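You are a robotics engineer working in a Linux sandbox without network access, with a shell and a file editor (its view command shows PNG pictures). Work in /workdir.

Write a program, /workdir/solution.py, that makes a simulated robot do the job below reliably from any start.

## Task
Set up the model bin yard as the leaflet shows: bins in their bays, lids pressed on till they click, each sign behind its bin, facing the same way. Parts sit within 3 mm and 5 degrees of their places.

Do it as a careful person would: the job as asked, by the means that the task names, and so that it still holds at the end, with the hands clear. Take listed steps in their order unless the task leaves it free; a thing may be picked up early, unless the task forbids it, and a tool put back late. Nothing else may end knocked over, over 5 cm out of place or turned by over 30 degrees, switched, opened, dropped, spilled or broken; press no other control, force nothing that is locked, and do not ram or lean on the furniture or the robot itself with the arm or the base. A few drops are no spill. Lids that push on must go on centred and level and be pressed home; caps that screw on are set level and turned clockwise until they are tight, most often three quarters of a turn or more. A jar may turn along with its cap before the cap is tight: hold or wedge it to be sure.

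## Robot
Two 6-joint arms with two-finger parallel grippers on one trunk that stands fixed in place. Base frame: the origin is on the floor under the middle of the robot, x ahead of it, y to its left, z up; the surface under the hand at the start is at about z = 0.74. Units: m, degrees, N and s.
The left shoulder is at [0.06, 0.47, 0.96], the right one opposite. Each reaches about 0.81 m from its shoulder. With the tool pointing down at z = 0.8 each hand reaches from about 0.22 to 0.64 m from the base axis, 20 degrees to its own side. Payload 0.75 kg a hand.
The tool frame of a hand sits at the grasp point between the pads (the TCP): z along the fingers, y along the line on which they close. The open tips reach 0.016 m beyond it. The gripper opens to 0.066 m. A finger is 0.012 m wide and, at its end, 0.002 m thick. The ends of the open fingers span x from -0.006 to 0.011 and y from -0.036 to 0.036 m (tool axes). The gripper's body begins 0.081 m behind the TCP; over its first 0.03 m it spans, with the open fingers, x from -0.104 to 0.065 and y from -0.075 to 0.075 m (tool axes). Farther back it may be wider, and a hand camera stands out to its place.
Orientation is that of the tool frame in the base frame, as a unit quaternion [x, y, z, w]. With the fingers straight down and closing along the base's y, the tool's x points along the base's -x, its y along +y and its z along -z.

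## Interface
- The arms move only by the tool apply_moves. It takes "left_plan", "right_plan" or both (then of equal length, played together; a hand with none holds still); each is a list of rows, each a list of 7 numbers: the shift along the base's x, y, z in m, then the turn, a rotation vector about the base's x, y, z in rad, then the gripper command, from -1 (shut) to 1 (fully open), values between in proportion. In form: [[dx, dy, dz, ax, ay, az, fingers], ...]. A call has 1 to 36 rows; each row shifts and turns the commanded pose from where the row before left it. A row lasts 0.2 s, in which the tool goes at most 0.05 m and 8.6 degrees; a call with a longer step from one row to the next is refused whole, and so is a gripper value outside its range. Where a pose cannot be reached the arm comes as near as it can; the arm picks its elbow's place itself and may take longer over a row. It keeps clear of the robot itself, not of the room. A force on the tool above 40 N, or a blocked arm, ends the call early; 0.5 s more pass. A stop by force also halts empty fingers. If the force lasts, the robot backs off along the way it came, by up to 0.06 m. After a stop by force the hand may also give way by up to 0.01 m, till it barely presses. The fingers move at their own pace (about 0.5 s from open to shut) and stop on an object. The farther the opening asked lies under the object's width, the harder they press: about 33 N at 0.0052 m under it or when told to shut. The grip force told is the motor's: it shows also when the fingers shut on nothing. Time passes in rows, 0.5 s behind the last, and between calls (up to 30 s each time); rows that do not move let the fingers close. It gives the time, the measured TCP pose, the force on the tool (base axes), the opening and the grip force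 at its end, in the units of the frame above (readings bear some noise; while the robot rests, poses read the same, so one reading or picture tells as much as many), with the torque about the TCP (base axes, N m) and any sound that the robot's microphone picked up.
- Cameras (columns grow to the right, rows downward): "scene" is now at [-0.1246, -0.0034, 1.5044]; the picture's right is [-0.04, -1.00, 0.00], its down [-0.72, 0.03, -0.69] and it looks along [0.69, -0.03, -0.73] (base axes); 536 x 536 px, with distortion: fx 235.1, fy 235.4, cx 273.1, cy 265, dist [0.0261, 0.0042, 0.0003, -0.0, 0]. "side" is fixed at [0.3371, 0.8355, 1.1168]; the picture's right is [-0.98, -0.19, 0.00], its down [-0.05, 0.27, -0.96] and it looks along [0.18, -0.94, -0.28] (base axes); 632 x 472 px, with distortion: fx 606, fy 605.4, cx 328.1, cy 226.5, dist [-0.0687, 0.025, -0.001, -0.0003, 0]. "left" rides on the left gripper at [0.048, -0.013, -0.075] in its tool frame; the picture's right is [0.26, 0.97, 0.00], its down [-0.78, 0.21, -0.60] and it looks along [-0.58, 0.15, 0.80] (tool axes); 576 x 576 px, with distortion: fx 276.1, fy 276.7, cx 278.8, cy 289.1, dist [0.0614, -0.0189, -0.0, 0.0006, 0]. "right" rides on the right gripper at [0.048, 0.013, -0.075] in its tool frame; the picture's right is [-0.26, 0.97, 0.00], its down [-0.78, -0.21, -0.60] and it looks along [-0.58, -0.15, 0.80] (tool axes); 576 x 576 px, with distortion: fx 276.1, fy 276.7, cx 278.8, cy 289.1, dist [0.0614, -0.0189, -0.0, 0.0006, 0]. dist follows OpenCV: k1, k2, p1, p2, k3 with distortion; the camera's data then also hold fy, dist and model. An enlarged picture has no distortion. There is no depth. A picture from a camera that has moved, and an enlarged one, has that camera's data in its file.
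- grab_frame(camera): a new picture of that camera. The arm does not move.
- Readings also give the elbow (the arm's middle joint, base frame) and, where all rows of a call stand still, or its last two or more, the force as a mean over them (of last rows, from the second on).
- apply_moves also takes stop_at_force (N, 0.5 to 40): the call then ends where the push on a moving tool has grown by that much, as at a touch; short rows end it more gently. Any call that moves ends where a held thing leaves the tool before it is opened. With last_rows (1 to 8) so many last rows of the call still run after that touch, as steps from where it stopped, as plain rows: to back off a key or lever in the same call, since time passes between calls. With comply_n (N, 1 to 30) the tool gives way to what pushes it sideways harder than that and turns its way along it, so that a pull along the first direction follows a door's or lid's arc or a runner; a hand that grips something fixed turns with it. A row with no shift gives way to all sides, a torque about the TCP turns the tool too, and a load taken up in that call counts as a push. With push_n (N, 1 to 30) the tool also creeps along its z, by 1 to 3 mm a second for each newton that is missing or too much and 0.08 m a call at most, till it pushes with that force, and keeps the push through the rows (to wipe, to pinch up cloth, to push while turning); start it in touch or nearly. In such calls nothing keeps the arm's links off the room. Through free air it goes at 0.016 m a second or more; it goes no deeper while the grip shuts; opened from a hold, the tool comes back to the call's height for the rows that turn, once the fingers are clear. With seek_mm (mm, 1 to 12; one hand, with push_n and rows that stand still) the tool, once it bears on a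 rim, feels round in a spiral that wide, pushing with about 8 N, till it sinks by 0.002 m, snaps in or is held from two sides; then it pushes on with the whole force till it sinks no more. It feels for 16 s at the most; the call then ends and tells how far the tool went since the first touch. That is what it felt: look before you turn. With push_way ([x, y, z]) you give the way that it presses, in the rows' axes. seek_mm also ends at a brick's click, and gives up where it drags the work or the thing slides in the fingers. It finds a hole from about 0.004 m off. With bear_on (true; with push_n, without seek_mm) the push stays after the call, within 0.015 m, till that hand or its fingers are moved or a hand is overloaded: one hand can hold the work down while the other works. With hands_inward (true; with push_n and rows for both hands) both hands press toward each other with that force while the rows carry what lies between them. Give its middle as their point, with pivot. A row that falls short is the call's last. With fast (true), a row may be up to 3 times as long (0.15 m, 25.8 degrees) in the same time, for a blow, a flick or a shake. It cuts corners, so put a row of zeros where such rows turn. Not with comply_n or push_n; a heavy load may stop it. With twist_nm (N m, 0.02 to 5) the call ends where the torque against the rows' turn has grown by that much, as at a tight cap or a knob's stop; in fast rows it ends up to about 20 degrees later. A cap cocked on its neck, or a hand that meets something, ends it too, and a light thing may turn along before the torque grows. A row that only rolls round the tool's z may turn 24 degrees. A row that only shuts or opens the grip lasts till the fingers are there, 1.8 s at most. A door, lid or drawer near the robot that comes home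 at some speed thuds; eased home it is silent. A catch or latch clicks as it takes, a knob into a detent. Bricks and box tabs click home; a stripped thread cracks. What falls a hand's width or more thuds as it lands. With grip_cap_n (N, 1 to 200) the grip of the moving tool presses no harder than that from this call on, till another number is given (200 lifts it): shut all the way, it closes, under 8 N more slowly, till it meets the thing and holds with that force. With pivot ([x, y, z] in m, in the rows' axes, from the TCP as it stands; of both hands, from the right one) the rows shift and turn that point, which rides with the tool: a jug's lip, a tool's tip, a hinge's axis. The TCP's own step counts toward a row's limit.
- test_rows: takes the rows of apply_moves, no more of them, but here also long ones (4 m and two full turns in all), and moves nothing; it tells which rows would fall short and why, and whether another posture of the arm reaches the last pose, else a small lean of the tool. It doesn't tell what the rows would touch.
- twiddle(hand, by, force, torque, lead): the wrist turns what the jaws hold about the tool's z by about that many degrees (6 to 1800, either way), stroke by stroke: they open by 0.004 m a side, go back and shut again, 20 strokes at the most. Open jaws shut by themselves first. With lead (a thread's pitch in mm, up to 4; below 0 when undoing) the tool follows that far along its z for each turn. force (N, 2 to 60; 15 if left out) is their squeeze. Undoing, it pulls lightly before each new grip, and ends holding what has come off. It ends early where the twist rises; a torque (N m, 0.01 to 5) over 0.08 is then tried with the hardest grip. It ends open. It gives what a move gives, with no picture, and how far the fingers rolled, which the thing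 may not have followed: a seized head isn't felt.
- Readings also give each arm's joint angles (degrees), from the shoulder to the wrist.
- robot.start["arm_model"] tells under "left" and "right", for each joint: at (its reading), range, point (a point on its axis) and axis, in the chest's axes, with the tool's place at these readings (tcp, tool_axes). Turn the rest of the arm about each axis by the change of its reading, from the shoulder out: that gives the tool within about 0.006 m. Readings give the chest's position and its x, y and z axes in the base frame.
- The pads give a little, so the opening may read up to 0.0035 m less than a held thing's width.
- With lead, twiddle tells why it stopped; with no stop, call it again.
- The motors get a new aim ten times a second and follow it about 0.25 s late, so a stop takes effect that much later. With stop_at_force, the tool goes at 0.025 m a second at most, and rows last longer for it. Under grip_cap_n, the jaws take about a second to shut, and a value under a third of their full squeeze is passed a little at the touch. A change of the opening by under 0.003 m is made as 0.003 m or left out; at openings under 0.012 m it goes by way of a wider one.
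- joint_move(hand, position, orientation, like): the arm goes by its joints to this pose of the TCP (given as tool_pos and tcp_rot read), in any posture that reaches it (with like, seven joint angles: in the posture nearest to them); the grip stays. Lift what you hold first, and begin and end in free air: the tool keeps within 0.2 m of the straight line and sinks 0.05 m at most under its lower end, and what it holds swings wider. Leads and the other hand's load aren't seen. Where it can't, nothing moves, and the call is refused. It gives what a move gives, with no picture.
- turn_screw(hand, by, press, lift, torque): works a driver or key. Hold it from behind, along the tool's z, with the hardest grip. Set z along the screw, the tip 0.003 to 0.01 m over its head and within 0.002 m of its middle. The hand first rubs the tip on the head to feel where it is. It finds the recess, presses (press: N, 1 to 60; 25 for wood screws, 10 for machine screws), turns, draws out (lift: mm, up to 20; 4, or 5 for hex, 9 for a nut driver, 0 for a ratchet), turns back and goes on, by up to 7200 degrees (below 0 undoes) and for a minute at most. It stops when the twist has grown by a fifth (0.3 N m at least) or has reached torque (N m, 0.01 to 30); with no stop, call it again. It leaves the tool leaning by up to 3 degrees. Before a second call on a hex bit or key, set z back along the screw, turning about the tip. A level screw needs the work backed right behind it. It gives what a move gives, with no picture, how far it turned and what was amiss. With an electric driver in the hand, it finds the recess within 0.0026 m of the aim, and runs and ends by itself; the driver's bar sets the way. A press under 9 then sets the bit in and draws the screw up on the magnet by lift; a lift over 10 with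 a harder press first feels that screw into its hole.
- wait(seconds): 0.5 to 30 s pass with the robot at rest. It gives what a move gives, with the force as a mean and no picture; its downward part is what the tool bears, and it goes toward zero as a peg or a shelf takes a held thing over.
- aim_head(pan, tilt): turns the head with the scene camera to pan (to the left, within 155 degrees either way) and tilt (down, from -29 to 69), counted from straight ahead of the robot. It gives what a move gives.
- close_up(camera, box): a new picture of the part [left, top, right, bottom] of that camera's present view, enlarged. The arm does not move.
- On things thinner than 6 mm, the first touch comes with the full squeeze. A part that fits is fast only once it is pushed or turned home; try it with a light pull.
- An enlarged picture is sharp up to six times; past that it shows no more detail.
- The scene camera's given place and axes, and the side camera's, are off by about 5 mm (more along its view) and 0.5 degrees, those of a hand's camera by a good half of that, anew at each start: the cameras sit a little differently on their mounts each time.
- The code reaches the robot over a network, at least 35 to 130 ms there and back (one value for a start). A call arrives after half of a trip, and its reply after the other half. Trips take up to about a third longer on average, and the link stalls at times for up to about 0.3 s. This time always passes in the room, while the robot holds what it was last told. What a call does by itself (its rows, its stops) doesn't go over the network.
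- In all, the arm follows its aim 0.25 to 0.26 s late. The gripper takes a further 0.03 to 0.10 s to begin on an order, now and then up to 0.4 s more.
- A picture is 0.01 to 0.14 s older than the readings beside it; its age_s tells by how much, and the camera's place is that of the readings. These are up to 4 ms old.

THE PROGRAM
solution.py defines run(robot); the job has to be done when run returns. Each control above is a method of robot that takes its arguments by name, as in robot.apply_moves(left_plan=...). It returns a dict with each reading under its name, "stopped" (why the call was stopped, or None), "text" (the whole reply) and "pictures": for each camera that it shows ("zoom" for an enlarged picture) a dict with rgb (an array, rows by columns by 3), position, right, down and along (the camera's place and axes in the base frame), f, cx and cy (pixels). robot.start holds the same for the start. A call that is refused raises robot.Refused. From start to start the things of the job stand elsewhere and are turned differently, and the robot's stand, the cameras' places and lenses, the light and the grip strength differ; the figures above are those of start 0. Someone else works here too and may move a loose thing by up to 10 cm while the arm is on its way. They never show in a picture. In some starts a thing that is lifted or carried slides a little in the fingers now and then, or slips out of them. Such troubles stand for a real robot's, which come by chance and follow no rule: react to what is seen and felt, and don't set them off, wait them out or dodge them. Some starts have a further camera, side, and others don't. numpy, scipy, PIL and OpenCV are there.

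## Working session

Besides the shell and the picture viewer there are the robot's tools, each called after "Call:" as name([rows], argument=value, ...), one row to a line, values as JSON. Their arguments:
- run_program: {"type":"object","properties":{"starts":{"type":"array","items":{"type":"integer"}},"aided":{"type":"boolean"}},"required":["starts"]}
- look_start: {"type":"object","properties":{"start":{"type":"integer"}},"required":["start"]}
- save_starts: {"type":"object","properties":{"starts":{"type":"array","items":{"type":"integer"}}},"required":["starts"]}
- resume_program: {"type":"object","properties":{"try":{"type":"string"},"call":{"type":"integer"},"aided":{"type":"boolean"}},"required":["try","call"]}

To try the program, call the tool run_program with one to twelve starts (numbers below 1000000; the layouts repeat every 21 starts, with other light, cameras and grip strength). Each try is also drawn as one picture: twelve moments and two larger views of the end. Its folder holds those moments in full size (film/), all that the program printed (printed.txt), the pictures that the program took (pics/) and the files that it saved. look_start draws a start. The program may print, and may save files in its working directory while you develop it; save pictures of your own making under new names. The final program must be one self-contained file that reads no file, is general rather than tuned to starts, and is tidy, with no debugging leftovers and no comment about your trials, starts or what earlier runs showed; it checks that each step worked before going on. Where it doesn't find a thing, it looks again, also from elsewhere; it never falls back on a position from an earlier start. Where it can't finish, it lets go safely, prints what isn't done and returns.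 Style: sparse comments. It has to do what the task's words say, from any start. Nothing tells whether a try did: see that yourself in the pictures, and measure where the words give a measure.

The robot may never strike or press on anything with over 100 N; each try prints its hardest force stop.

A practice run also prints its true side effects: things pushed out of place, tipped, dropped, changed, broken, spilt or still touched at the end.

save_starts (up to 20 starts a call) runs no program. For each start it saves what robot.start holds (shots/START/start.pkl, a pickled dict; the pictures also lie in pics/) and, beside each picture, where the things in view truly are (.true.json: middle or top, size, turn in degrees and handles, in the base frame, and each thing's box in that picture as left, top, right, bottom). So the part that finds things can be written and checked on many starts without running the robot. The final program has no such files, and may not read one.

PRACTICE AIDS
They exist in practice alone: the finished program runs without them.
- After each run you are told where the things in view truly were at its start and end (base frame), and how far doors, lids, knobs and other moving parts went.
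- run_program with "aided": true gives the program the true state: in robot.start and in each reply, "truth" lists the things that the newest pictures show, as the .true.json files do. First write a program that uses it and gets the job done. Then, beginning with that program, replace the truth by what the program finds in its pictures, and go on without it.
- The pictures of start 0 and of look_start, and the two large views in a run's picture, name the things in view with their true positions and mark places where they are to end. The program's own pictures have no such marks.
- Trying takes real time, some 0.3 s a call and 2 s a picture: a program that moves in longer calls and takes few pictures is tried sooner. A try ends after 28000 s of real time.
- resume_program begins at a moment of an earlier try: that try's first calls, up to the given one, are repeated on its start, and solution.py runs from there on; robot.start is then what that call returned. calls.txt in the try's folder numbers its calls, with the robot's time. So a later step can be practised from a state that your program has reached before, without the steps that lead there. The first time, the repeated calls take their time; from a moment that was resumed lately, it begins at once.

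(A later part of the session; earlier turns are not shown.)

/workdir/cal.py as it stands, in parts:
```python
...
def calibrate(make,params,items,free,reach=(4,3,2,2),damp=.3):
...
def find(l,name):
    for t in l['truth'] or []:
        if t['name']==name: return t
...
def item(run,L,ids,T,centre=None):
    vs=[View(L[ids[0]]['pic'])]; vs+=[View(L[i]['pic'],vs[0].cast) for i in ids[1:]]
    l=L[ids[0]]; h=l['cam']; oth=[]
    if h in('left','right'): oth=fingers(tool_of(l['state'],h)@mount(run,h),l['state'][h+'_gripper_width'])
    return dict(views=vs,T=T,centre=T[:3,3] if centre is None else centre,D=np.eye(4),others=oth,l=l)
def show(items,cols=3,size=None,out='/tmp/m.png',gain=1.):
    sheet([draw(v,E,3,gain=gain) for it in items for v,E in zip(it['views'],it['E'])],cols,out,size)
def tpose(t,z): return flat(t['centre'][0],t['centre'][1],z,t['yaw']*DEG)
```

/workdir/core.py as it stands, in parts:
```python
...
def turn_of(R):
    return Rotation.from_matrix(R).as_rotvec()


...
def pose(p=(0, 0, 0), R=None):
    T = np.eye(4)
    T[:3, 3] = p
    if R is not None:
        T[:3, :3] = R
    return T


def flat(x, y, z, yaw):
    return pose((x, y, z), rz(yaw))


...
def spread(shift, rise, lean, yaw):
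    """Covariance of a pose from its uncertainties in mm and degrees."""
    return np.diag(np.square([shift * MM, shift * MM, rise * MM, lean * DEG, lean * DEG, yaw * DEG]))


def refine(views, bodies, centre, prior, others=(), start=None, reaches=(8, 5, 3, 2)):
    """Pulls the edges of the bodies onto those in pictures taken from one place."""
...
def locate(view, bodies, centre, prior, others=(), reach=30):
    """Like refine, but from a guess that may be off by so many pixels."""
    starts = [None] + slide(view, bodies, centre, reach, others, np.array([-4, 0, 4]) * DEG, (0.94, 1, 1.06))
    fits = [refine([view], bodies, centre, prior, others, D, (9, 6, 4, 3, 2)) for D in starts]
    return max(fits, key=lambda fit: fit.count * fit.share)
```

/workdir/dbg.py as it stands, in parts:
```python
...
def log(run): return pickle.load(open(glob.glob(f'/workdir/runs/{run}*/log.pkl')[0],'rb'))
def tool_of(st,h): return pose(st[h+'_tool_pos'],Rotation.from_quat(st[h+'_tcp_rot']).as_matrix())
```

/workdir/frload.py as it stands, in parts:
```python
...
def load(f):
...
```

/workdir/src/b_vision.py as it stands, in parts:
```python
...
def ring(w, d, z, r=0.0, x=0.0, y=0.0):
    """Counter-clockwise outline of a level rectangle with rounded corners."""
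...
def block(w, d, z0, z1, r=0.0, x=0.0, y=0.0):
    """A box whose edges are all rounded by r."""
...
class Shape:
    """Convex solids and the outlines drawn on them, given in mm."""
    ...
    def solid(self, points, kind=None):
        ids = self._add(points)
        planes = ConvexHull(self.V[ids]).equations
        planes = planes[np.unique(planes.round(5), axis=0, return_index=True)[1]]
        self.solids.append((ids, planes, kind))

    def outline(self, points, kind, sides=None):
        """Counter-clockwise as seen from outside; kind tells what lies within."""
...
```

View /tmp/m.png

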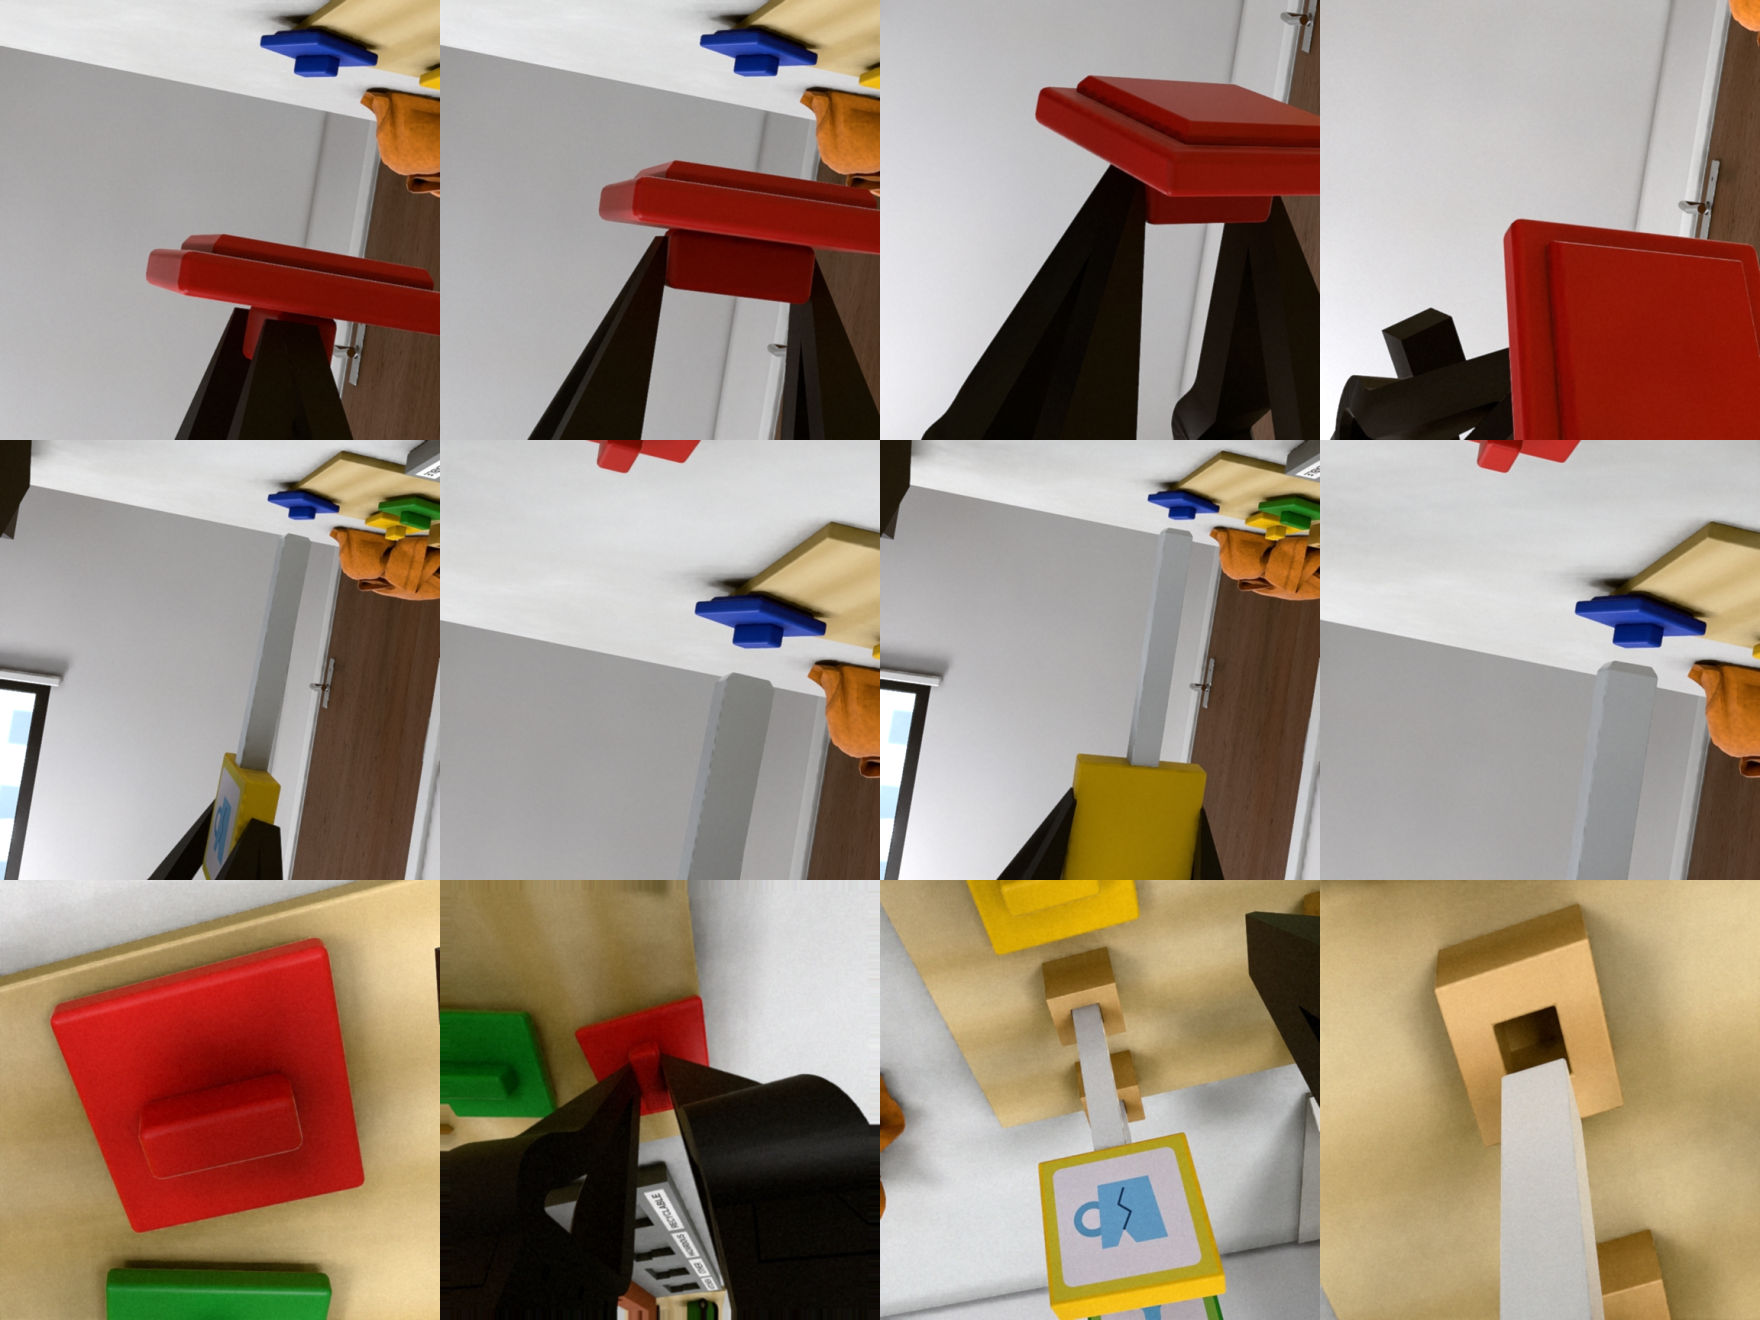

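```bash
cd /workdir && cat > t/callid.py <<'E'
from cal import *
def lid(p,c='red'):
    s=Shape()
    s.solid(np.vstack([ring(p['gw']-2*p['ch'],p['gd']-2*p['ch'],p['z']),ring(p['gw'],p['gd'],p['cz']),ring(p['gw'],p['gd'],p['z0'])]),c)
    s.solid(block(p['w'],p['d'],p['z0'],p['z1'],p['r']),c)
    s.solid(block(p['bw'],p['bd'],p['z1']-2,24,p['br']),c)
    s.outline(ring(p['bw']-1,p['bd']-1,23.5),'any'); s.outline(ring(p['w']-1,p['d']-1,p['z1']-.5),'any')
    return s
P=dict(w=53,d=55,z=0,z0=4,z1=12,r=1.5,bw=30,bd=12,br=1.5,gw=44.5,gd=46.5,ch=1.5,cz=2)
make=lambda p,it:[(lid(p),it['T'])]
items=[]
L=log('006')
for g in [(22,23),(24,25),(26,27),(28,)]:
    t=find(L[g[0]],'red bin lid')
    if t: items.append(item('006',L,g,tpose(t,.748)))
items.append(item('006',L,(29,),tool_of(L[29]['state'],'right')@pose((0,0,.031),ry(np.pi))@flat(0,0,0,0)))
L=log('008')
for g in [(12,),(13,14),(15,16),(17,18),(19,20)]:
    T=tool_of(L[g[0]]['state'],'right'); it=item('008',L,g,T@pose((0,0,.031),ry(np.pi))@flat(0,0,0,np.pi/2)); items.append(it)
for it in items:
    it['centre']=at(it['T'],[0,0,.01])
    f=locate(it['views'][0],make(P,it),it['centre'],spread(20,20,5,5),it['others'],40)
    it['D']=refine(it['views'],make(P,it),it['centre'],spread(20,20,5,5),it['others'],f.D,(20,14,10,8)).D
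calibrate(make,P,items,[k for k in P if k not in('w',)],(12,10,8,6,4,3,2,2))
for it in items:
    c=it['views'][0].T[:3,3]; print(it['l']['cam'],((at(inv(it['D']),c)-c)/MM).round(1),(-turn_of(it['D'][:3,:3])/DEG).round(2))
show(items,6,320)
E
cat > t/calsign.py <<'E'
from cal import *
def sign(p,c='yellow'):
    s=Shape()
    s.solid(np.vstack([ring(p['pw']-2*p['ch'],p['pw']-2*p['ch'],p['z']),ring(p['pw'],p['pw'],p['z']+p['cz']),ring(p['pw'],p['pw'],p['z0'])]),'post')
    s.solid(block(p['w'],p['d'],p['z0'],130,p['r']),c)
    r=ring(p['fw'],p['fh'],0,p['fr'])
    s.outline(np.c_[r[:,0],-p['d']/2-p['fy']+0*r[:,0],r[:,1]+p['fz']],'pale')
    return s
P=dict(w=46,d=12,z=0,z0=84,r=1.,pw=10,ch=1.5,cz=1.5,fw=38,fh=38,fr=3,fy=0.1,fz=107)
make=lambda p,it:[(sign(p),it['T'])]
items=[]
L=log('006')
for g in [(33,34),(35,),(36,)]:
    t=find(L[g[0]],'cracked cup sign')
    it=item('006',L,g,tpose(t,.75)); items.append(it)
G=inv(tool_of(L[36]['state'],'right'))@items[-1]['T']; print(G)
G[:3,3]=[0,0,0]; G=G@pose((0,0,-.113))
for g in [(37,),(38,39),(42,),(43,)]: items.append(item('006',L,g,tool_of(L[g[0]]['state'],'right')@G))
L=log('008')
for g in [(21,22,23),(24,25,26),(27,28,29),(38,),(40,)]:
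    items.append(item('008',L,g,tool_of(L[g[0]]['state'],'right')@G))
for it in items:
    it['centre']=at(it['T'],[0,0,.107])
    f=locate(it['views'][0],make(P,it),it['centre'],spread(20,20,5,5),it['others'],40)
    it['D']=refine(it['views'][:2],make(P,it),it['centre'],spread(20,20,5,5),it['others'],f.D,(20,14,10,8)).D
calibrate(make,P,items,[k for k in P if k not in('w',)],(12,10,8,6,4,3,2,2))
for it in items:
    if it['l']['cam']=='right': G=inv(tool_of(it['l']['state'],'right'))@it['D']@it['T']; print((G[:3,3]*1000).round(1),(turn_of(G[:3,:3]@rz(-np.pi/2)@ry(np.pi))/DEG).round(1))
show(items,6,320,'/tmp/m2.png')
E
./py t/callid.py; ./py t/calsign.py
```

```text
d=54.85(0.09), z=-0.28(0.07), z0=4.28(0.12), z1=11.86(0.05), r=1.91(0.04), bw=30.02(0.07), bd=12.34(0.09), br=2.86(0.15), gw=50.47(0.35), gd=53.23(0.14), ch=7.29(0.17), cz=4.97(1.21)
[0.75 0.62 0.65 0.78 0.74 0.89 0.62 0.78 0.84 0.99]
right [ 2.  -1.5 -1.8] [ 0.87  1.09 -0.19]
right [-1.1  2.8 -2.8] [-0.35  0.22 -0.73]
right [-0.7  0.3 -2.9] [ 0.29  0.67 -0.41]
right [ 0.7 -0.4 -2.9] [ 0.66  1.34 -0.28]
right [ 2.9 -0.4 -4.8] [0.66 2.2  0.4 ]
right [-0.1 -1.6  1.7] [1.58 0.43 0.27]
left [ 2.4  0.3 -4.2] [ 3.42 -2.93 -4.75]
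left [ -5.6  -1.1 -18.1] [ 0.26 -3.44 -2.77]
left [ 11.5  -1.7 -14.3] [ 0.83 -3.25 -6.64]
left [  1.9  -7.9 -22.8] [-1.52 -2.58 -4.64]
[[ 0.002 -0.966 -0.258  0.028]
 [-1.    -0.002 -0.002  0.001]
 [ 0.002  0.258 -0.966  0.107]
 [ 0.     0.     0.     1.   ]]
d=12.12(0.16), z=-0.60(0.30), z0=83.75(0.10), r=1.14(0.25), pw=9.87(0.04), ch=1.18(0.08), cz=1.85(0.10), fw=37.09(0.08), fh=37.17(0.11), fr=2.51(0.10), fy=0.16(0.12), fz=106.86(0.08)
[0.94 0.95 0.95 0.95 0.99 0.97 0.96 0.49 0.63 0.93 0.9  0.9 ]
[-62.2  -2.  148.9] [ 22.4  -1.7 178.4]
[ 21.5  -0.4 164.1] [ 21.5  -0.4 178.5]
[ 26.2   1.3 104. ] [ 21.7  -0.6 178.5]
[ 27.8   1.4 103.7] [ 22.    1.1 178.2]
[ 25.2   1.  104.3] [ 19.4   0.8 178.4]
[ 25.6   1.1 104.3] [ 19.9   0.9 178.5]
[ 24.3   0.6 104.2] [ 19.7   0.8 178.5]
[ 25.3  -1.2 112.5] [ -18.5    0.1 -178.8]
[ 24.9  -0.9 112.4] [ -18.5    0.2 -178.8]
```

View /tmp/m.png

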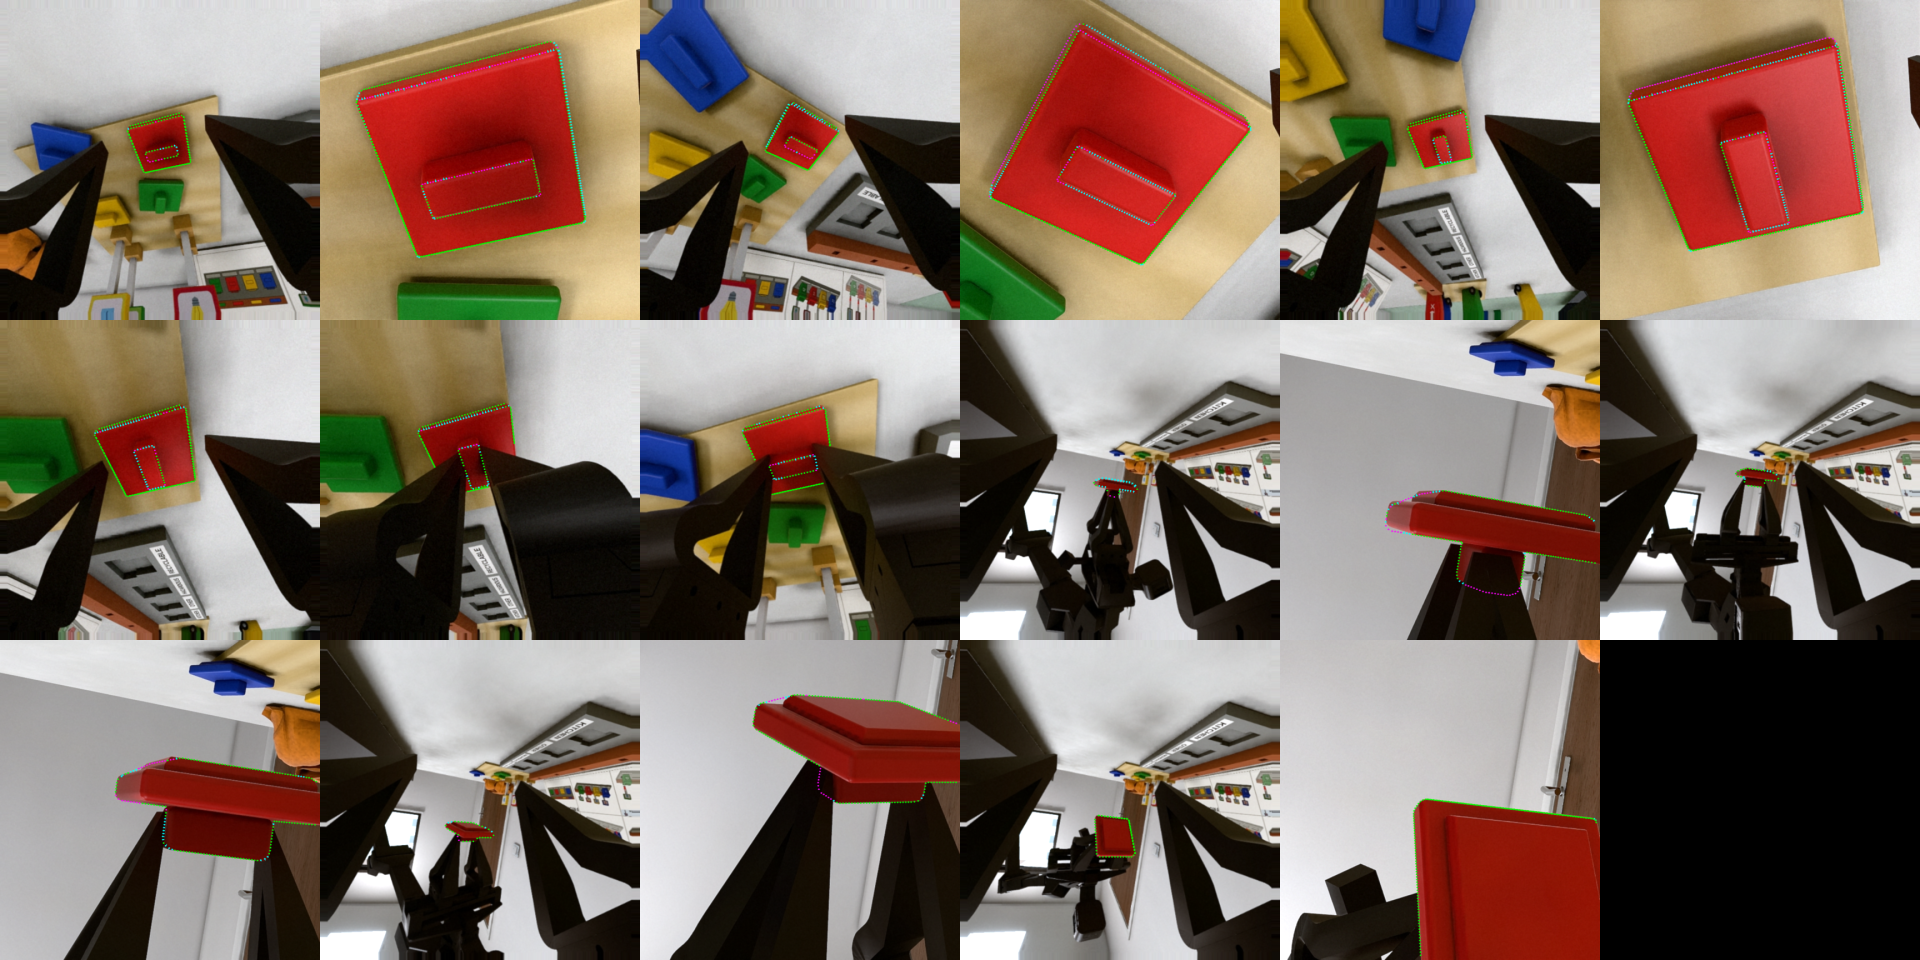

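View /tmp/m2.png

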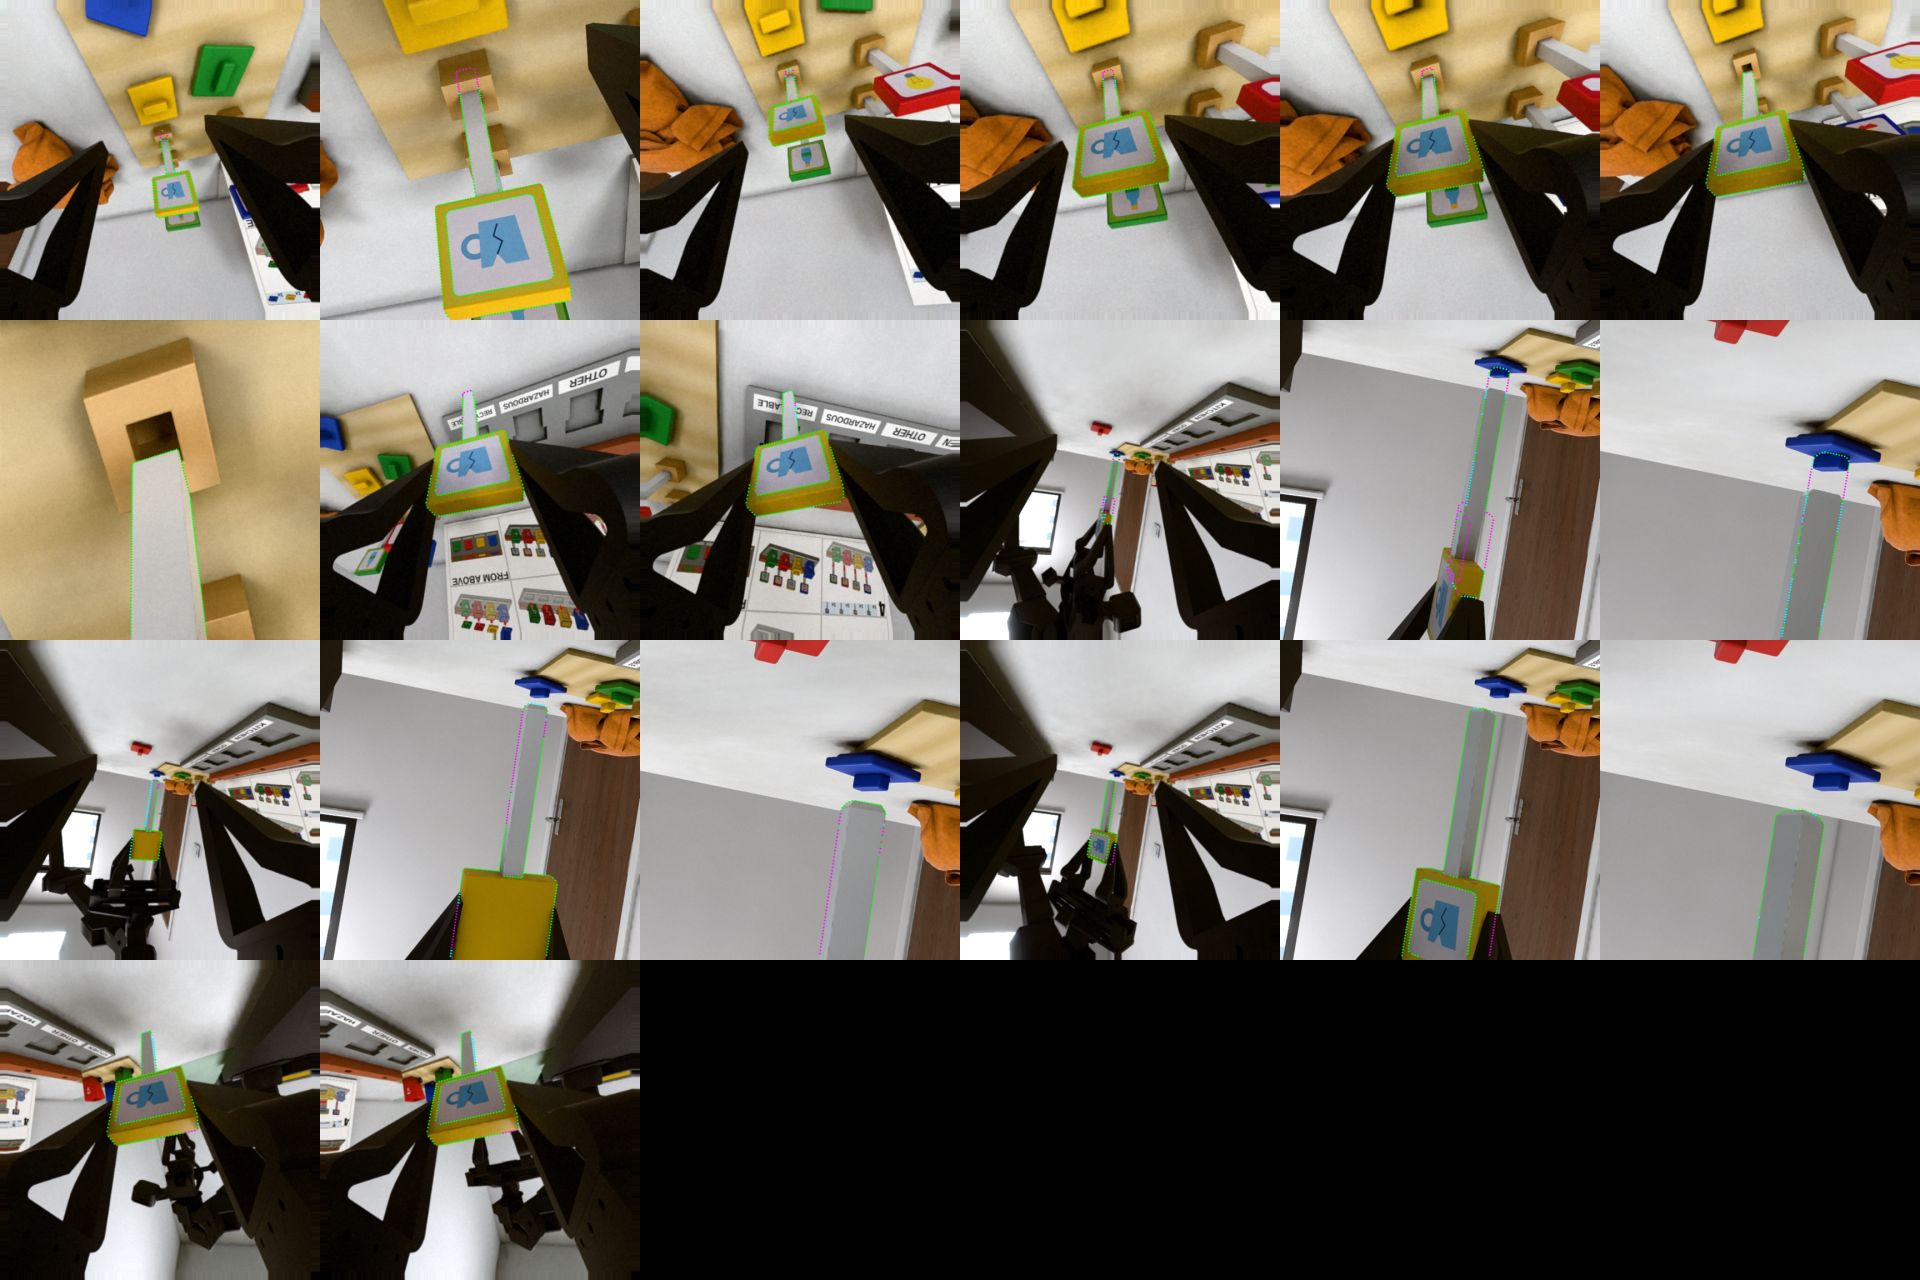

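```bash
cd /workdir && ls runs/007_start1 runs/004_start10 | head -30; cat frload.py; head -c 600 runs/007_start1/calls.txt; ls runs/007_start1/*.py runs/007_start1/*.pkl
```

```text
runs/004_start10:
pics

runs/007_start1:
calls.txt
film
film.png
fr.pkl
pics
printed.txt
solution.py
import sys; sys.path.insert(0,'/workdir')
import pickle,glob,numpy as np,kin
from scipy.spatial.transform import Rotation as Rot
np.set_printoptions(precision=2,suppress=True,linewidth=200)
def load(f):
    out={}
    for h,rows,st in pickle.load(open(f,'rb')):
        q,r=kin.fine(st,h)
        if rows is None: p,R,_=kin.fk(h,q); out[h]=[]; n=0
        else:
            n=len(rows)
            for r_ in rows: p=p+r_[:3]; R=Rot.from_rotvec(r_[3:6]).as_matrix()@R
        qc=kin.ik(h,p,R,q)
        tau=kin.jac(h,q).T@np.r_[st[h+'_ft_force'],st[h+'_ft_torque']]
        out[h].append((np.degrees(qc),np.degrees(q),tau,n,np.abs(r).max(),st['t']))
    return out
if __name__=='__main__':
    o=load(sorted(glob.glob('runs/*/fr.pkl'))[0])['right']
    q0=o[1][1]
    for i,(qc,q,tau,n,r,t) in enumerate(o[:66]): print(i,n,qc-q0,q-q0,tau,'%.1f'%r,t)
1 4.6 s apply_moves
2 5.4 s apply_moves
3 6.3 s apply_moves
4 7.1 s apply_moves
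5 7.9 s apply_moves
6 8.7 s apply_moves
7 9.5 s apply_moves
8 10.4 s apply_moves
9 11.2 s apply_moves
10 12.0 s apply_moves
11 12.8 s apply_moves
12 13.6 s apply_moves
13 14.5 s apply_moves
14 15.3 s apply_moves
15 16.1 s apply_moves
16 16.9 s apply_moves
17 17.7 s apply_moves
18 18.6 s apply_moves
19 19.4 s apply_moves
20 20.2 s apply_moves
21 21.2 s apply_moves
22 22.0 s apply_moves
23 22.8 s apply_moves
24 23.6 s apply_moves
25 24.5 s apply_moves
26 25.3 s apply_moves
27 26.1 s apply_moves
28 26.9 s apply_moves
runs/007_start1/fr.pkl
runs/007_start1/solution.py
```

```bash
cd /workdir && sed -n 1,40p runs/007_start1/solution.py; cat > /tmp/l.py <<'E'
from frload import *
for f in sorted(glob.glob('runs/*/fr.pkl')):
    o=load(f)
    for h in o:
        qc=np.array([x[0] for x in o[h]]);q=np.array([x[1] for x in o[h]]);tau=np.array([x[2] for x in o[h]])
        d=qc-q
        for j in range(6):
            k=np.polyfit(d[2:,j],tau[2:,j],1); print(f[-14:-7],h,j,'kp %.1f'%(k[0]*57.3),'off %.2f'%k[1],'res(deg) %.3f'%(np.std(tau[2:,j]-np.polyval(k,d[2:,j]))/k[0]),'d range',np.percentile(d[2:,j],[2,20,50,80,98]))
o=load('runs/007_start1/fr.pkl')['right']; q0=o[1][1]
for i,(qc,q,tau,n,r,t) in enumerate(o[:60]): print(i,n,qc-q0,q-q0,tau)
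E
./py /tmp/l.py
```

```text
import sys; sys.path.insert(0,'/workdir')
from explib import *
import kin
def run(robot):
    x=X(robot); rng=np.random.default_rng(0); L=[]
    for h,P in (('right',[.36,-.2,.88]),('left',[.34,.12,.88])):
        st=robot.start; L.append((h,None,{k:v for k,v in st.items() if k not in('pictures','text')}))
        def send(rows):
            x.rows(h,rows); L.append((h,np.array(rows),{k:v for k,v in x.last.items() if k not in('pictures','text','truth')}))
        p0,R0=x.pose(h); d=np.array(P)-p0; w=Rot.from_matrix(tool(0)@R0.T).as_rotvec()
        send([[*(d/20),*(w/20),1]]*20)
        for i in range(3): send([[0]*6+[1]])
        q=kin.joints(x.last,h); J=kin.jac(h,q)
        for j in range(6):
            for s in [1]*6+[-1]*10+[1]*4:
                dq=np.zeros(6); dq[j]=np.radians(.15 if j<3 else .3)*s
                send([[*(J@dq),1]])
        off=np.zeros(6)
        for i in range(60):
            t=rng.normal(size=6)*np.radians([.5,.5,.5,1,1,1]); n=rng.choice([1,1,2,4])
            send([[*(J@(t-off)/n),1]]*n); off=t
            if i%10==0: send([[0]*6+[1]]*2)
        x.rel(h,[-.05,.15 if h=='left' else -.15,.1])
    pickle.dump(L,open('fr.pkl','wb'))
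_start1 right 0 kp -17.3 off -0.07 res(deg) -0.662 d range [-0.59 -0.31 -0.26 -0.19  0.03]
_start1 right 1 kp -42.5 off 0.05 res(deg) -0.634 d range [-0.97 -0.36 -0.18  0.15  0.53]
_start1 right 2 kp -256.8 off -1.15 res(deg) -0.210 d range [-0.65 -0.4  -0.22 -0.16  0.12]
_start1 right 3 kp -14.3 off 0.16 res(deg) -0.412 d range [0.24 0.5  0.63 0.75 1.05]
_start1 right 4 kp -109.1 off 0.02 res(deg) -0.340 d range [-0.38 -0.07  0.03  0.19  0.43]
_start1 right 5 kp -1.7 off -0.02 res(deg) -1.363 d range [-1.11 -0.87 -0.75 -0.56 -0.3 ]
_start1 left 0 kp -1.4 off -0.01 res(deg) -9.370 d range [0.   0.15 0.26 0.31 0.45]
_start1 left 1 kp -44.4 off -0.14 res(deg) -0.831 d range [-1.21 -0.59 -0.41 -0.01  0.33]
_start1 left 2 kp -216.8 off 0.40 res(deg) -0.328 d range [-0.54 -0.06  0.16  0.24  0.54]
_start1 left 3 kp -13.6 off -0.24 res(deg) -0.405 d range [-1.39 -1.2  -1.09 -0.93 -0.63]
_start1 left 4 kp -59.4 off -0.84 res(deg) -0.809 d range [-1.25 -0.9  -0.76 -0.58 -0.28]
_start1 left 5 kp -0.3 off 0.01 res(deg) -5.477 d range [0.22 0.53 0.69 0.94 1.09]
_start8 right 0 kp -25.1 off -0.08 res(deg) -0.446 d range [-0.46 -0.25 -0.18 -0.1   0.08]
_start8 right 1 kp -56.1 off 0.08 res(deg) -0.465 d range [-0.84 -0.22 -0.04  0.23  0.56]
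_start8 right 2 kp -232.3 off -1.06 res(deg) -0.206 d range [-0.72 -0.3  -0.21 -0.13  0.15]
_start8 right 3 kp -13.9 off 0.12 res(deg) -0.389 d range [0.04 0.35 0.46 0.58 0.94]
_start8 right 4 kp -96.9 off -0.26 res(deg) -0.335 d range [-0.56 -0.26 -0.07  0.1   0.45]
_start8 right 5 kp -0.1 off 0.00 res(deg) -22.166 d range [-0.79 -0.58 -0.38 -0.2   0.04]
_start8 left 0 kp -23.5 off 0.08 res(deg) -0.583 d range [-0.16  0.03  0.23  0.25  0.42]
_start8 left 1 kp -33.7 off -0.08 res(deg) -1.052 d range [-1.35 -0.65 -0.49 -0.04  0.26]
_start8 left 2 kp -214.1 off 0.06 res(deg) -0.263 d range [-0.59 -0.2  -0.01  0.07  0.66]
_start8 left 3 kp -11.5 off -0.23 res(deg) -0.579 d range [-1.48 -1.2  -1.06 -0.98 -0.7 ]
_start8 left 4 kp -21.0 off -0.20 res(deg) -2.153 d range [-1.24 -0.8  -0.66 -0.48 -0.25]
_start8 left 5 kp -2.5 off 0.02 res(deg) -0.797 d range [0.17 0.4  0.58 0.69 1.02]
0 0 [-32.83 -15.71  -9.53   0.22  25.61 -33.31] [-32.83 -15.71  -9.53   0.22  25.61 -33.31] [-0.19  0.33  0.29 -0.11 -0.02  0.01]
1 20 [ 0.02  0.41 -0.61  0.34 -0.26 -0.37] [0. 0. 0. 0. 0. 0.] [ 0.26  0.66  2.46  0.12  1.52 -0.01]
2 1 [ 0.02  0.41 -0.61  0.34 -0.26 -0.37] [ 0.07  0.07 -0.03 -0.03 -0.2   0.31] [-0.18  0.08  1.9  -0.02  1.36  0.02]
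3 1 [ 0.02  0.41 -0.61  0.34 -0.26 -0.37] [ 0.07  0.07 -0.04 -0.06 -0.23  0.31] [-0.39  0.19  2.19 -0.11  1.48  0.02]
4 1 [ 0.02  0.41 -0.61  0.34 -0.26 -0.37] [ 0.08  0.08 -0.06 -0.08 -0.24  0.32] [-0.23  0.38  1.99  0.01  1.29  0.05]
5 1 [ 0.16  0.41 -0.61  0.34 -0.26 -0.37] [ 0.21  0.1  -0.12 -0.09 -0.3   0.44] [-0.2  -0.09  1.51  0.01  1.16  0.04]
6 1 [ 0.31  0.41 -0.62  0.34 -0.26 -0.37] [ 0.22  0.16 -0.18 -0.1  -0.2   0.34] [0.23 0.79 2.83 0.2  1.42 0.06]
7 1 [ 0.46  0.41 -0.62  0.34 -0.26 -0.37] [ 0.45  0.18 -0.19 -0.12 -0.22  0.29] [-0.14  0.35  1.63 -0.01  0.85  0.02]
8 1 [ 0.61  0.41 -0.62  0.34 -0.26 -0.38] [ 0.81  0.19 -0.21 -0.48 -0.21  0.49] [-0.07 -0.16  0.25  0.05  0.36  0.05]
9 1 [ 0.76  0.41 -0.62  0.34 -0.26 -0.38] [ 0.85  0.2  -0.23 -0.4  -0.41  0.49] [ 0.36 -0.1  -0.01  0.1   0.18  0.01]
10 1 [ 0.91  0.42 -0.63  0.34 -0.26 -0.38] [ 0.93  0.16 -0.19 -0.36 -0.15  0.52] [-0.31  0.54  2.31 -0.05  1.18  0.03]
11 1 [ 0.76  0.41 -0.62  0.34 -0.26 -0.38] [ 0.93  0.18 -0.24 -0.36 -0.11  0.52] [-0.32 -0.04  1.17 -0.07  0.8   0.05]
12 1 [ 0.61  0.41 -0.62  0.34 -0.26 -0.38] [ 0.9   0.18 -0.22 -0.21 -0.32  0.31] [-0.2   0.34  1.1  -0.12  0.71  0.01]
13 1 [ 0.46  0.41 -0.62  0.34 -0.26 -0.37] [ 0.71  0.2  -0.22 -0.21 -0.33  0.11] [-0.13 -0.21  0.5  -0.13  0.51 -0.02]
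14 1 [ 0.31  0.41 -0.62  0.34 -0.26 -0.37] [ 0.7   0.2  -0.23 -0.21 -0.33  0.11] [ 0.41 -0.13  0.54  0.13  0.5  -0.02]
15 1 [ 0.16  0.41 -0.61  0.34 -0.26 -0.37] [ 0.6   0.24 -0.26 -0.24 -0.24  0.18] [0.06 0.11 1.83 0.06 1.03 0.  ]
16 1 [ 0.02  0.41 -0.61  0.34 -0.26 -0.37] [ 0.44  0.27 -0.35 -0.21 -0.13  0.2 ] [0.01 0.57 2.3  0.08 1.17 0.03]
17 1 [-0.13  0.41 -0.61  0.34 -0.26 -0.37] [ 0.3   0.28 -0.38 -0.23 -0.14  0.19] [0.1  0.59 2.42 0.12 1.2  0.04]
18 1 [-0.28  0.41 -0.61  0.34 -0.26 -0.37] [-0.06  0.3  -0.42 -0.11 -0.2   0.11] [ 0.29  0.    1.31  0.02  1.02 -0.04]
19 1 [-0.43  0.41 -0.62  0.34 -0.26 -0.37] [-0.18  0.27 -0.4  -0.09 -0.19  0.04] [ 0.05  0.22  1.23 -0.04  0.87 -0.02]
20 1 [-0.58  0.41 -0.62  0.34 -0.26 -0.37] [-0.2   0.27 -0.39 -0.08 -0.25  0.03] [ 0.14 -0.01  0.1  -0.01  0.21 -0.03]
21 1 [-0.43  0.41 -0.62  0.34 -0.26 -0.37] [-0.2   0.28 -0.39 -0.08 -0.25  0.03] [ 0.07 -0.02  0.36 -0.07  0.35 -0.01]
22 1 [-0.28  0.41 -0.61  0.34 -0.26 -0.37] [-0.2   0.28 -0.39 -0.08 -0.25  0.03] [-0.06 -0.42  0.13 -0.14  0.37 -0.05]
23 1 [-0.13  0.41 -0.61  0.34 -0.26 -0.37] [-0.2   0.29 -0.41 -0.08 -0.26  0.03] [ 0.09 -0.66 -0.26 -0.02  0.26 -0.04]
24 1 [ 0.02  0.41 -0.61  0.34 -0.26 -0.37] [ 0.02  0.3  -0.43 -0.1  -0.27  0.03] [-0.01 -0.09  0.97  0.09  0.55  0.04]
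25 1 [ 0.02  0.56 -0.61  0.34 -0.26 -0.37] [ 0.03  0.31 -0.44 -0.09 -0.27  0.03] [0.02 0.13 1.04 0.09 0.5  0.02]
26 1 [ 0.02  0.71 -0.62  0.33 -0.26 -0.37] [ 0.02  0.32 -0.45 -0.1  -0.28  0.03] [-0.    0.35  1.99  0.09  1.14  0.04]
27 1 [ 0.02  0.86 -0.62  0.33 -0.26 -0.37] [ 0.06  0.37 -0.44 -0.26 -0.32  0.3 ] [ 0.08 -0.05  1.1   0.1   0.63  0.  ]
28 1 [ 0.02  1.01 -0.62  0.33 -0.26 -0.37] [ 0.14  0.48 -0.4  -0.37 -0.27  0.42] [ 0.17 -1.54 -0.5   0.14  0.44  0.03]
29 1 [ 0.02  1.16 -0.62  0.33 -0.26 -0.37] [ 0.23  0.5  -0.42 -0.4  -0.38  0.52] [ 0.32 -1.14 -0.89  0.22  0.02  0.01]
30 1 [ 0.02  1.31 -0.63  0.33 -0.25 -0.37] [ 0.24  0.88 -0.42 -0.37 -0.31  0.52] [-0.23  0.02  1.15 -0.08  0.64  0.  ]
31 1 [ 0.02  1.16 -0.62  0.33 -0.26 -0.37] [ 0.25  0.89 -0.43 -0.4   0.02  0.53] [ 0.08  0.27  1.83  0.03  0.98 -0.01]
32 1 [ 0.02  1.01 -0.62  0.33 -0.26 -0.37] [ 0.23  0.88 -0.41 -0.21 -0.09  0.53] [-0.07 -0.15  0.68 -0.1   0.65 -0.04]
33 1 [ 0.02  0.86 -0.62  0.33 -0.26 -0.37] [ 0.26  0.9  -0.44 -0.2  -0.1   0.54] [ 0.3  -0.21  0.29  0.02  0.31 -0.07]
34 1 [ 0.02  0.71 -0.62  0.33 -0.26 -0.37] [ 0.23  0.88 -0.43 -0.27 -0.28  0.33] [ 0.21 -0.11 -0.46  0.19 -0.12  0.05]
35 1 [ 0.02  0.56 -0.61  0.34 -0.26 -0.37] [ 0.25  0.88 -0.44 -0.29 -0.28  0.29] [-0.62  0.41  0.59 -0.2   0.15  0.03]
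36 1 [ 0.02  0.41 -0.61  0.34 -0.26 -0.37] [ 0.24  0.87 -0.44 -0.29 -0.27  0.29] [-0.09  0.63 -0.14  0.02 -0.35  0.02]
37 1 [ 0.01  0.26 -0.61  0.34 -0.26 -0.37] [ 0.24  0.85 -0.43 -0.32 -0.29  0.4 ] [ 0.05  0.06 -1.12  0.14 -0.86  0.06]
38 1 [ 0.01  0.11 -0.61  0.34 -0.27 -0.37] [ 0.26  0.85 -0.45 -0.3  -0.29  0.51] [ 0.15  0.39 -1.25 -0.04 -0.87 -0.04]
39 1 [ 0.01 -0.04 -0.62  0.34 -0.27 -0.37] [ 0.25  0.83 -0.44 -0.28 -0.3   0.4 ] [ 0.18  0.79 -1.01 -0.01 -1.05 -0.04]
40 1 [ 0.01 -0.18 -0.62  0.34 -0.27 -0.37] [ 0.25  0.8  -0.43 -0.28 -0.31  0.4 ] [ 0.3   1.05 -0.92  0.01 -1.09 -0.04]
41 1 [ 0.01 -0.04 -0.62  0.34 -0.27 -0.37] [ 0.27  0.81 -0.45 -0.27 -0.32  0.4 ] [-0.06  0.97 -0.71 -0.13 -0.92 -0.02]
42 1 [ 0.01  0.11 -0.61  0.34 -0.27 -0.37] [ 0.27  0.8  -0.45 -0.27 -0.31  0.4 ] [ 0.43  0.7  -0.69  0.07 -0.69 -0.06]
43 1 [ 0.01  0.26 -0.61  0.34 -0.26 -0.37] [ 0.28  0.79 -0.44 -0.3  -0.39  0.41] [ 0.21 -0.08 -1.58  0.02 -0.9  -0.01]
44 1 [ 0.02  0.41 -0.61  0.34 -0.26 -0.37] [ 0.26  0.79 -0.45 -0.3  -0.39  0.41] [ 0.06 -0.14 -1.13  0.15 -0.64  0.05]
45 1 [ 0.01  0.41 -0.46  0.34 -0.26 -0.37] [ 0.25  0.78 -0.42 -0.31 -0.51  0.4 ] [-0.04 -0.34 -1.96  0.05 -1.04  0.03]
46 1 [ 0.01  0.41 -0.31  0.33 -0.26 -0.37] [ 0.25  0.76 -0.27 -0.29 -0.29  0.4 ] [ 0.01  0.19 -0.1   0.04 -0.28  0.  ]
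47 1 [ 0.01  0.41 -0.16  0.33 -0.26 -0.37] [ 0.25  0.76 -0.27 -0.29 -0.29  0.4 ] [ 0.11  0.02 -0.94  0.06 -0.63 -0.01]
48 1 [ 0.01  0.41 -0.01  0.33 -0.26 -0.37] [ 0.25  0.75  0.27 -0.29 -0.5   0.4 ] [-0.34 -0.12 -1.84 -0.16 -1.05 -0.01]
49 1 [ 0.01  0.41  0.13  0.33 -0.26 -0.37] [ 0.25  0.75  0.27 -0.29 -0.5   0.4 ] [-0.21 -0.33 -1.98 -0.01 -1.03  0.06]
50 1 [ 0.01  0.41  0.28  0.33 -0.27 -0.37] [ 0.25  0.73  0.3  -0.29 -0.24  0.4 ] [ 0.25  0.27  0.23  0.16 -0.12  0.02]
51 1 [ 0.01  0.41  0.13  0.33 -0.26 -0.37] [ 0.24  0.71  0.3  -0.3  -0.1   0.4 ] [-0.37  0.42  0.07 -0.08 -0.03  0.02]
52 1 [ 0.01  0.41 -0.01  0.33 -0.26 -0.37] [ 0.27  0.72  0.3  -0.37 -0.2   0.43] [-0.05  0.7   0.1   0.06 -0.1   0.05]
53 1 [ 0.01  0.41 -0.16  0.33 -0.26 -0.37] [ 0.28  0.71  0.29 -0.39 -0.2   0.49] [-0.19  0.95  1.39 -0.02  0.38  0.02]
54 1 [ 0.01  0.41 -0.31  0.33 -0.26 -0.37] [ 0.26  0.7   0.27 -0.31 -0.38  0.52] [-0.09  0.65  0.85 -0.16  0.43 -0.05]
55 1 [ 0.01  0.41 -0.46  0.34 -0.26 -0.37] [ 0.23  0.73  0.03 -0.3  -0.41  0.39] [ 0.07  0.75  1.58 -0.05  0.56 -0.04]
56 1 [ 0.02  0.41 -0.61  0.34 -0.26 -0.37] [ 0.24  0.74 -0.08 -0.32 -0.23  0.4 ] [ 0.23  1.19  1.75  0.01  0.54 -0.05]
57 1 [ 0.02  0.41 -0.76  0.34 -0.26 -0.37] [ 0.22  0.68 -0.12 -0.23 -0.25  0.21] [ 0.07  0.62  1.13 -0.08  0.57 -0.03]
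58 1 [ 0.02  0.41 -0.92  0.34 -0.26 -0.37] [ 0.23  0.68 -0.5  -0.21 -0.28  0.21] [ 0.02  1.17  1.87 -0.06  0.66 -0.02]
59 1 [ 0.02  0.41 -1.07  0.34 -0.27 -0.37] [ 0.27  0.7  -0.72 -0.27 -0.22  0.3 ] [-0.03  0.58  1.81  0.02  0.85  0.01]
```

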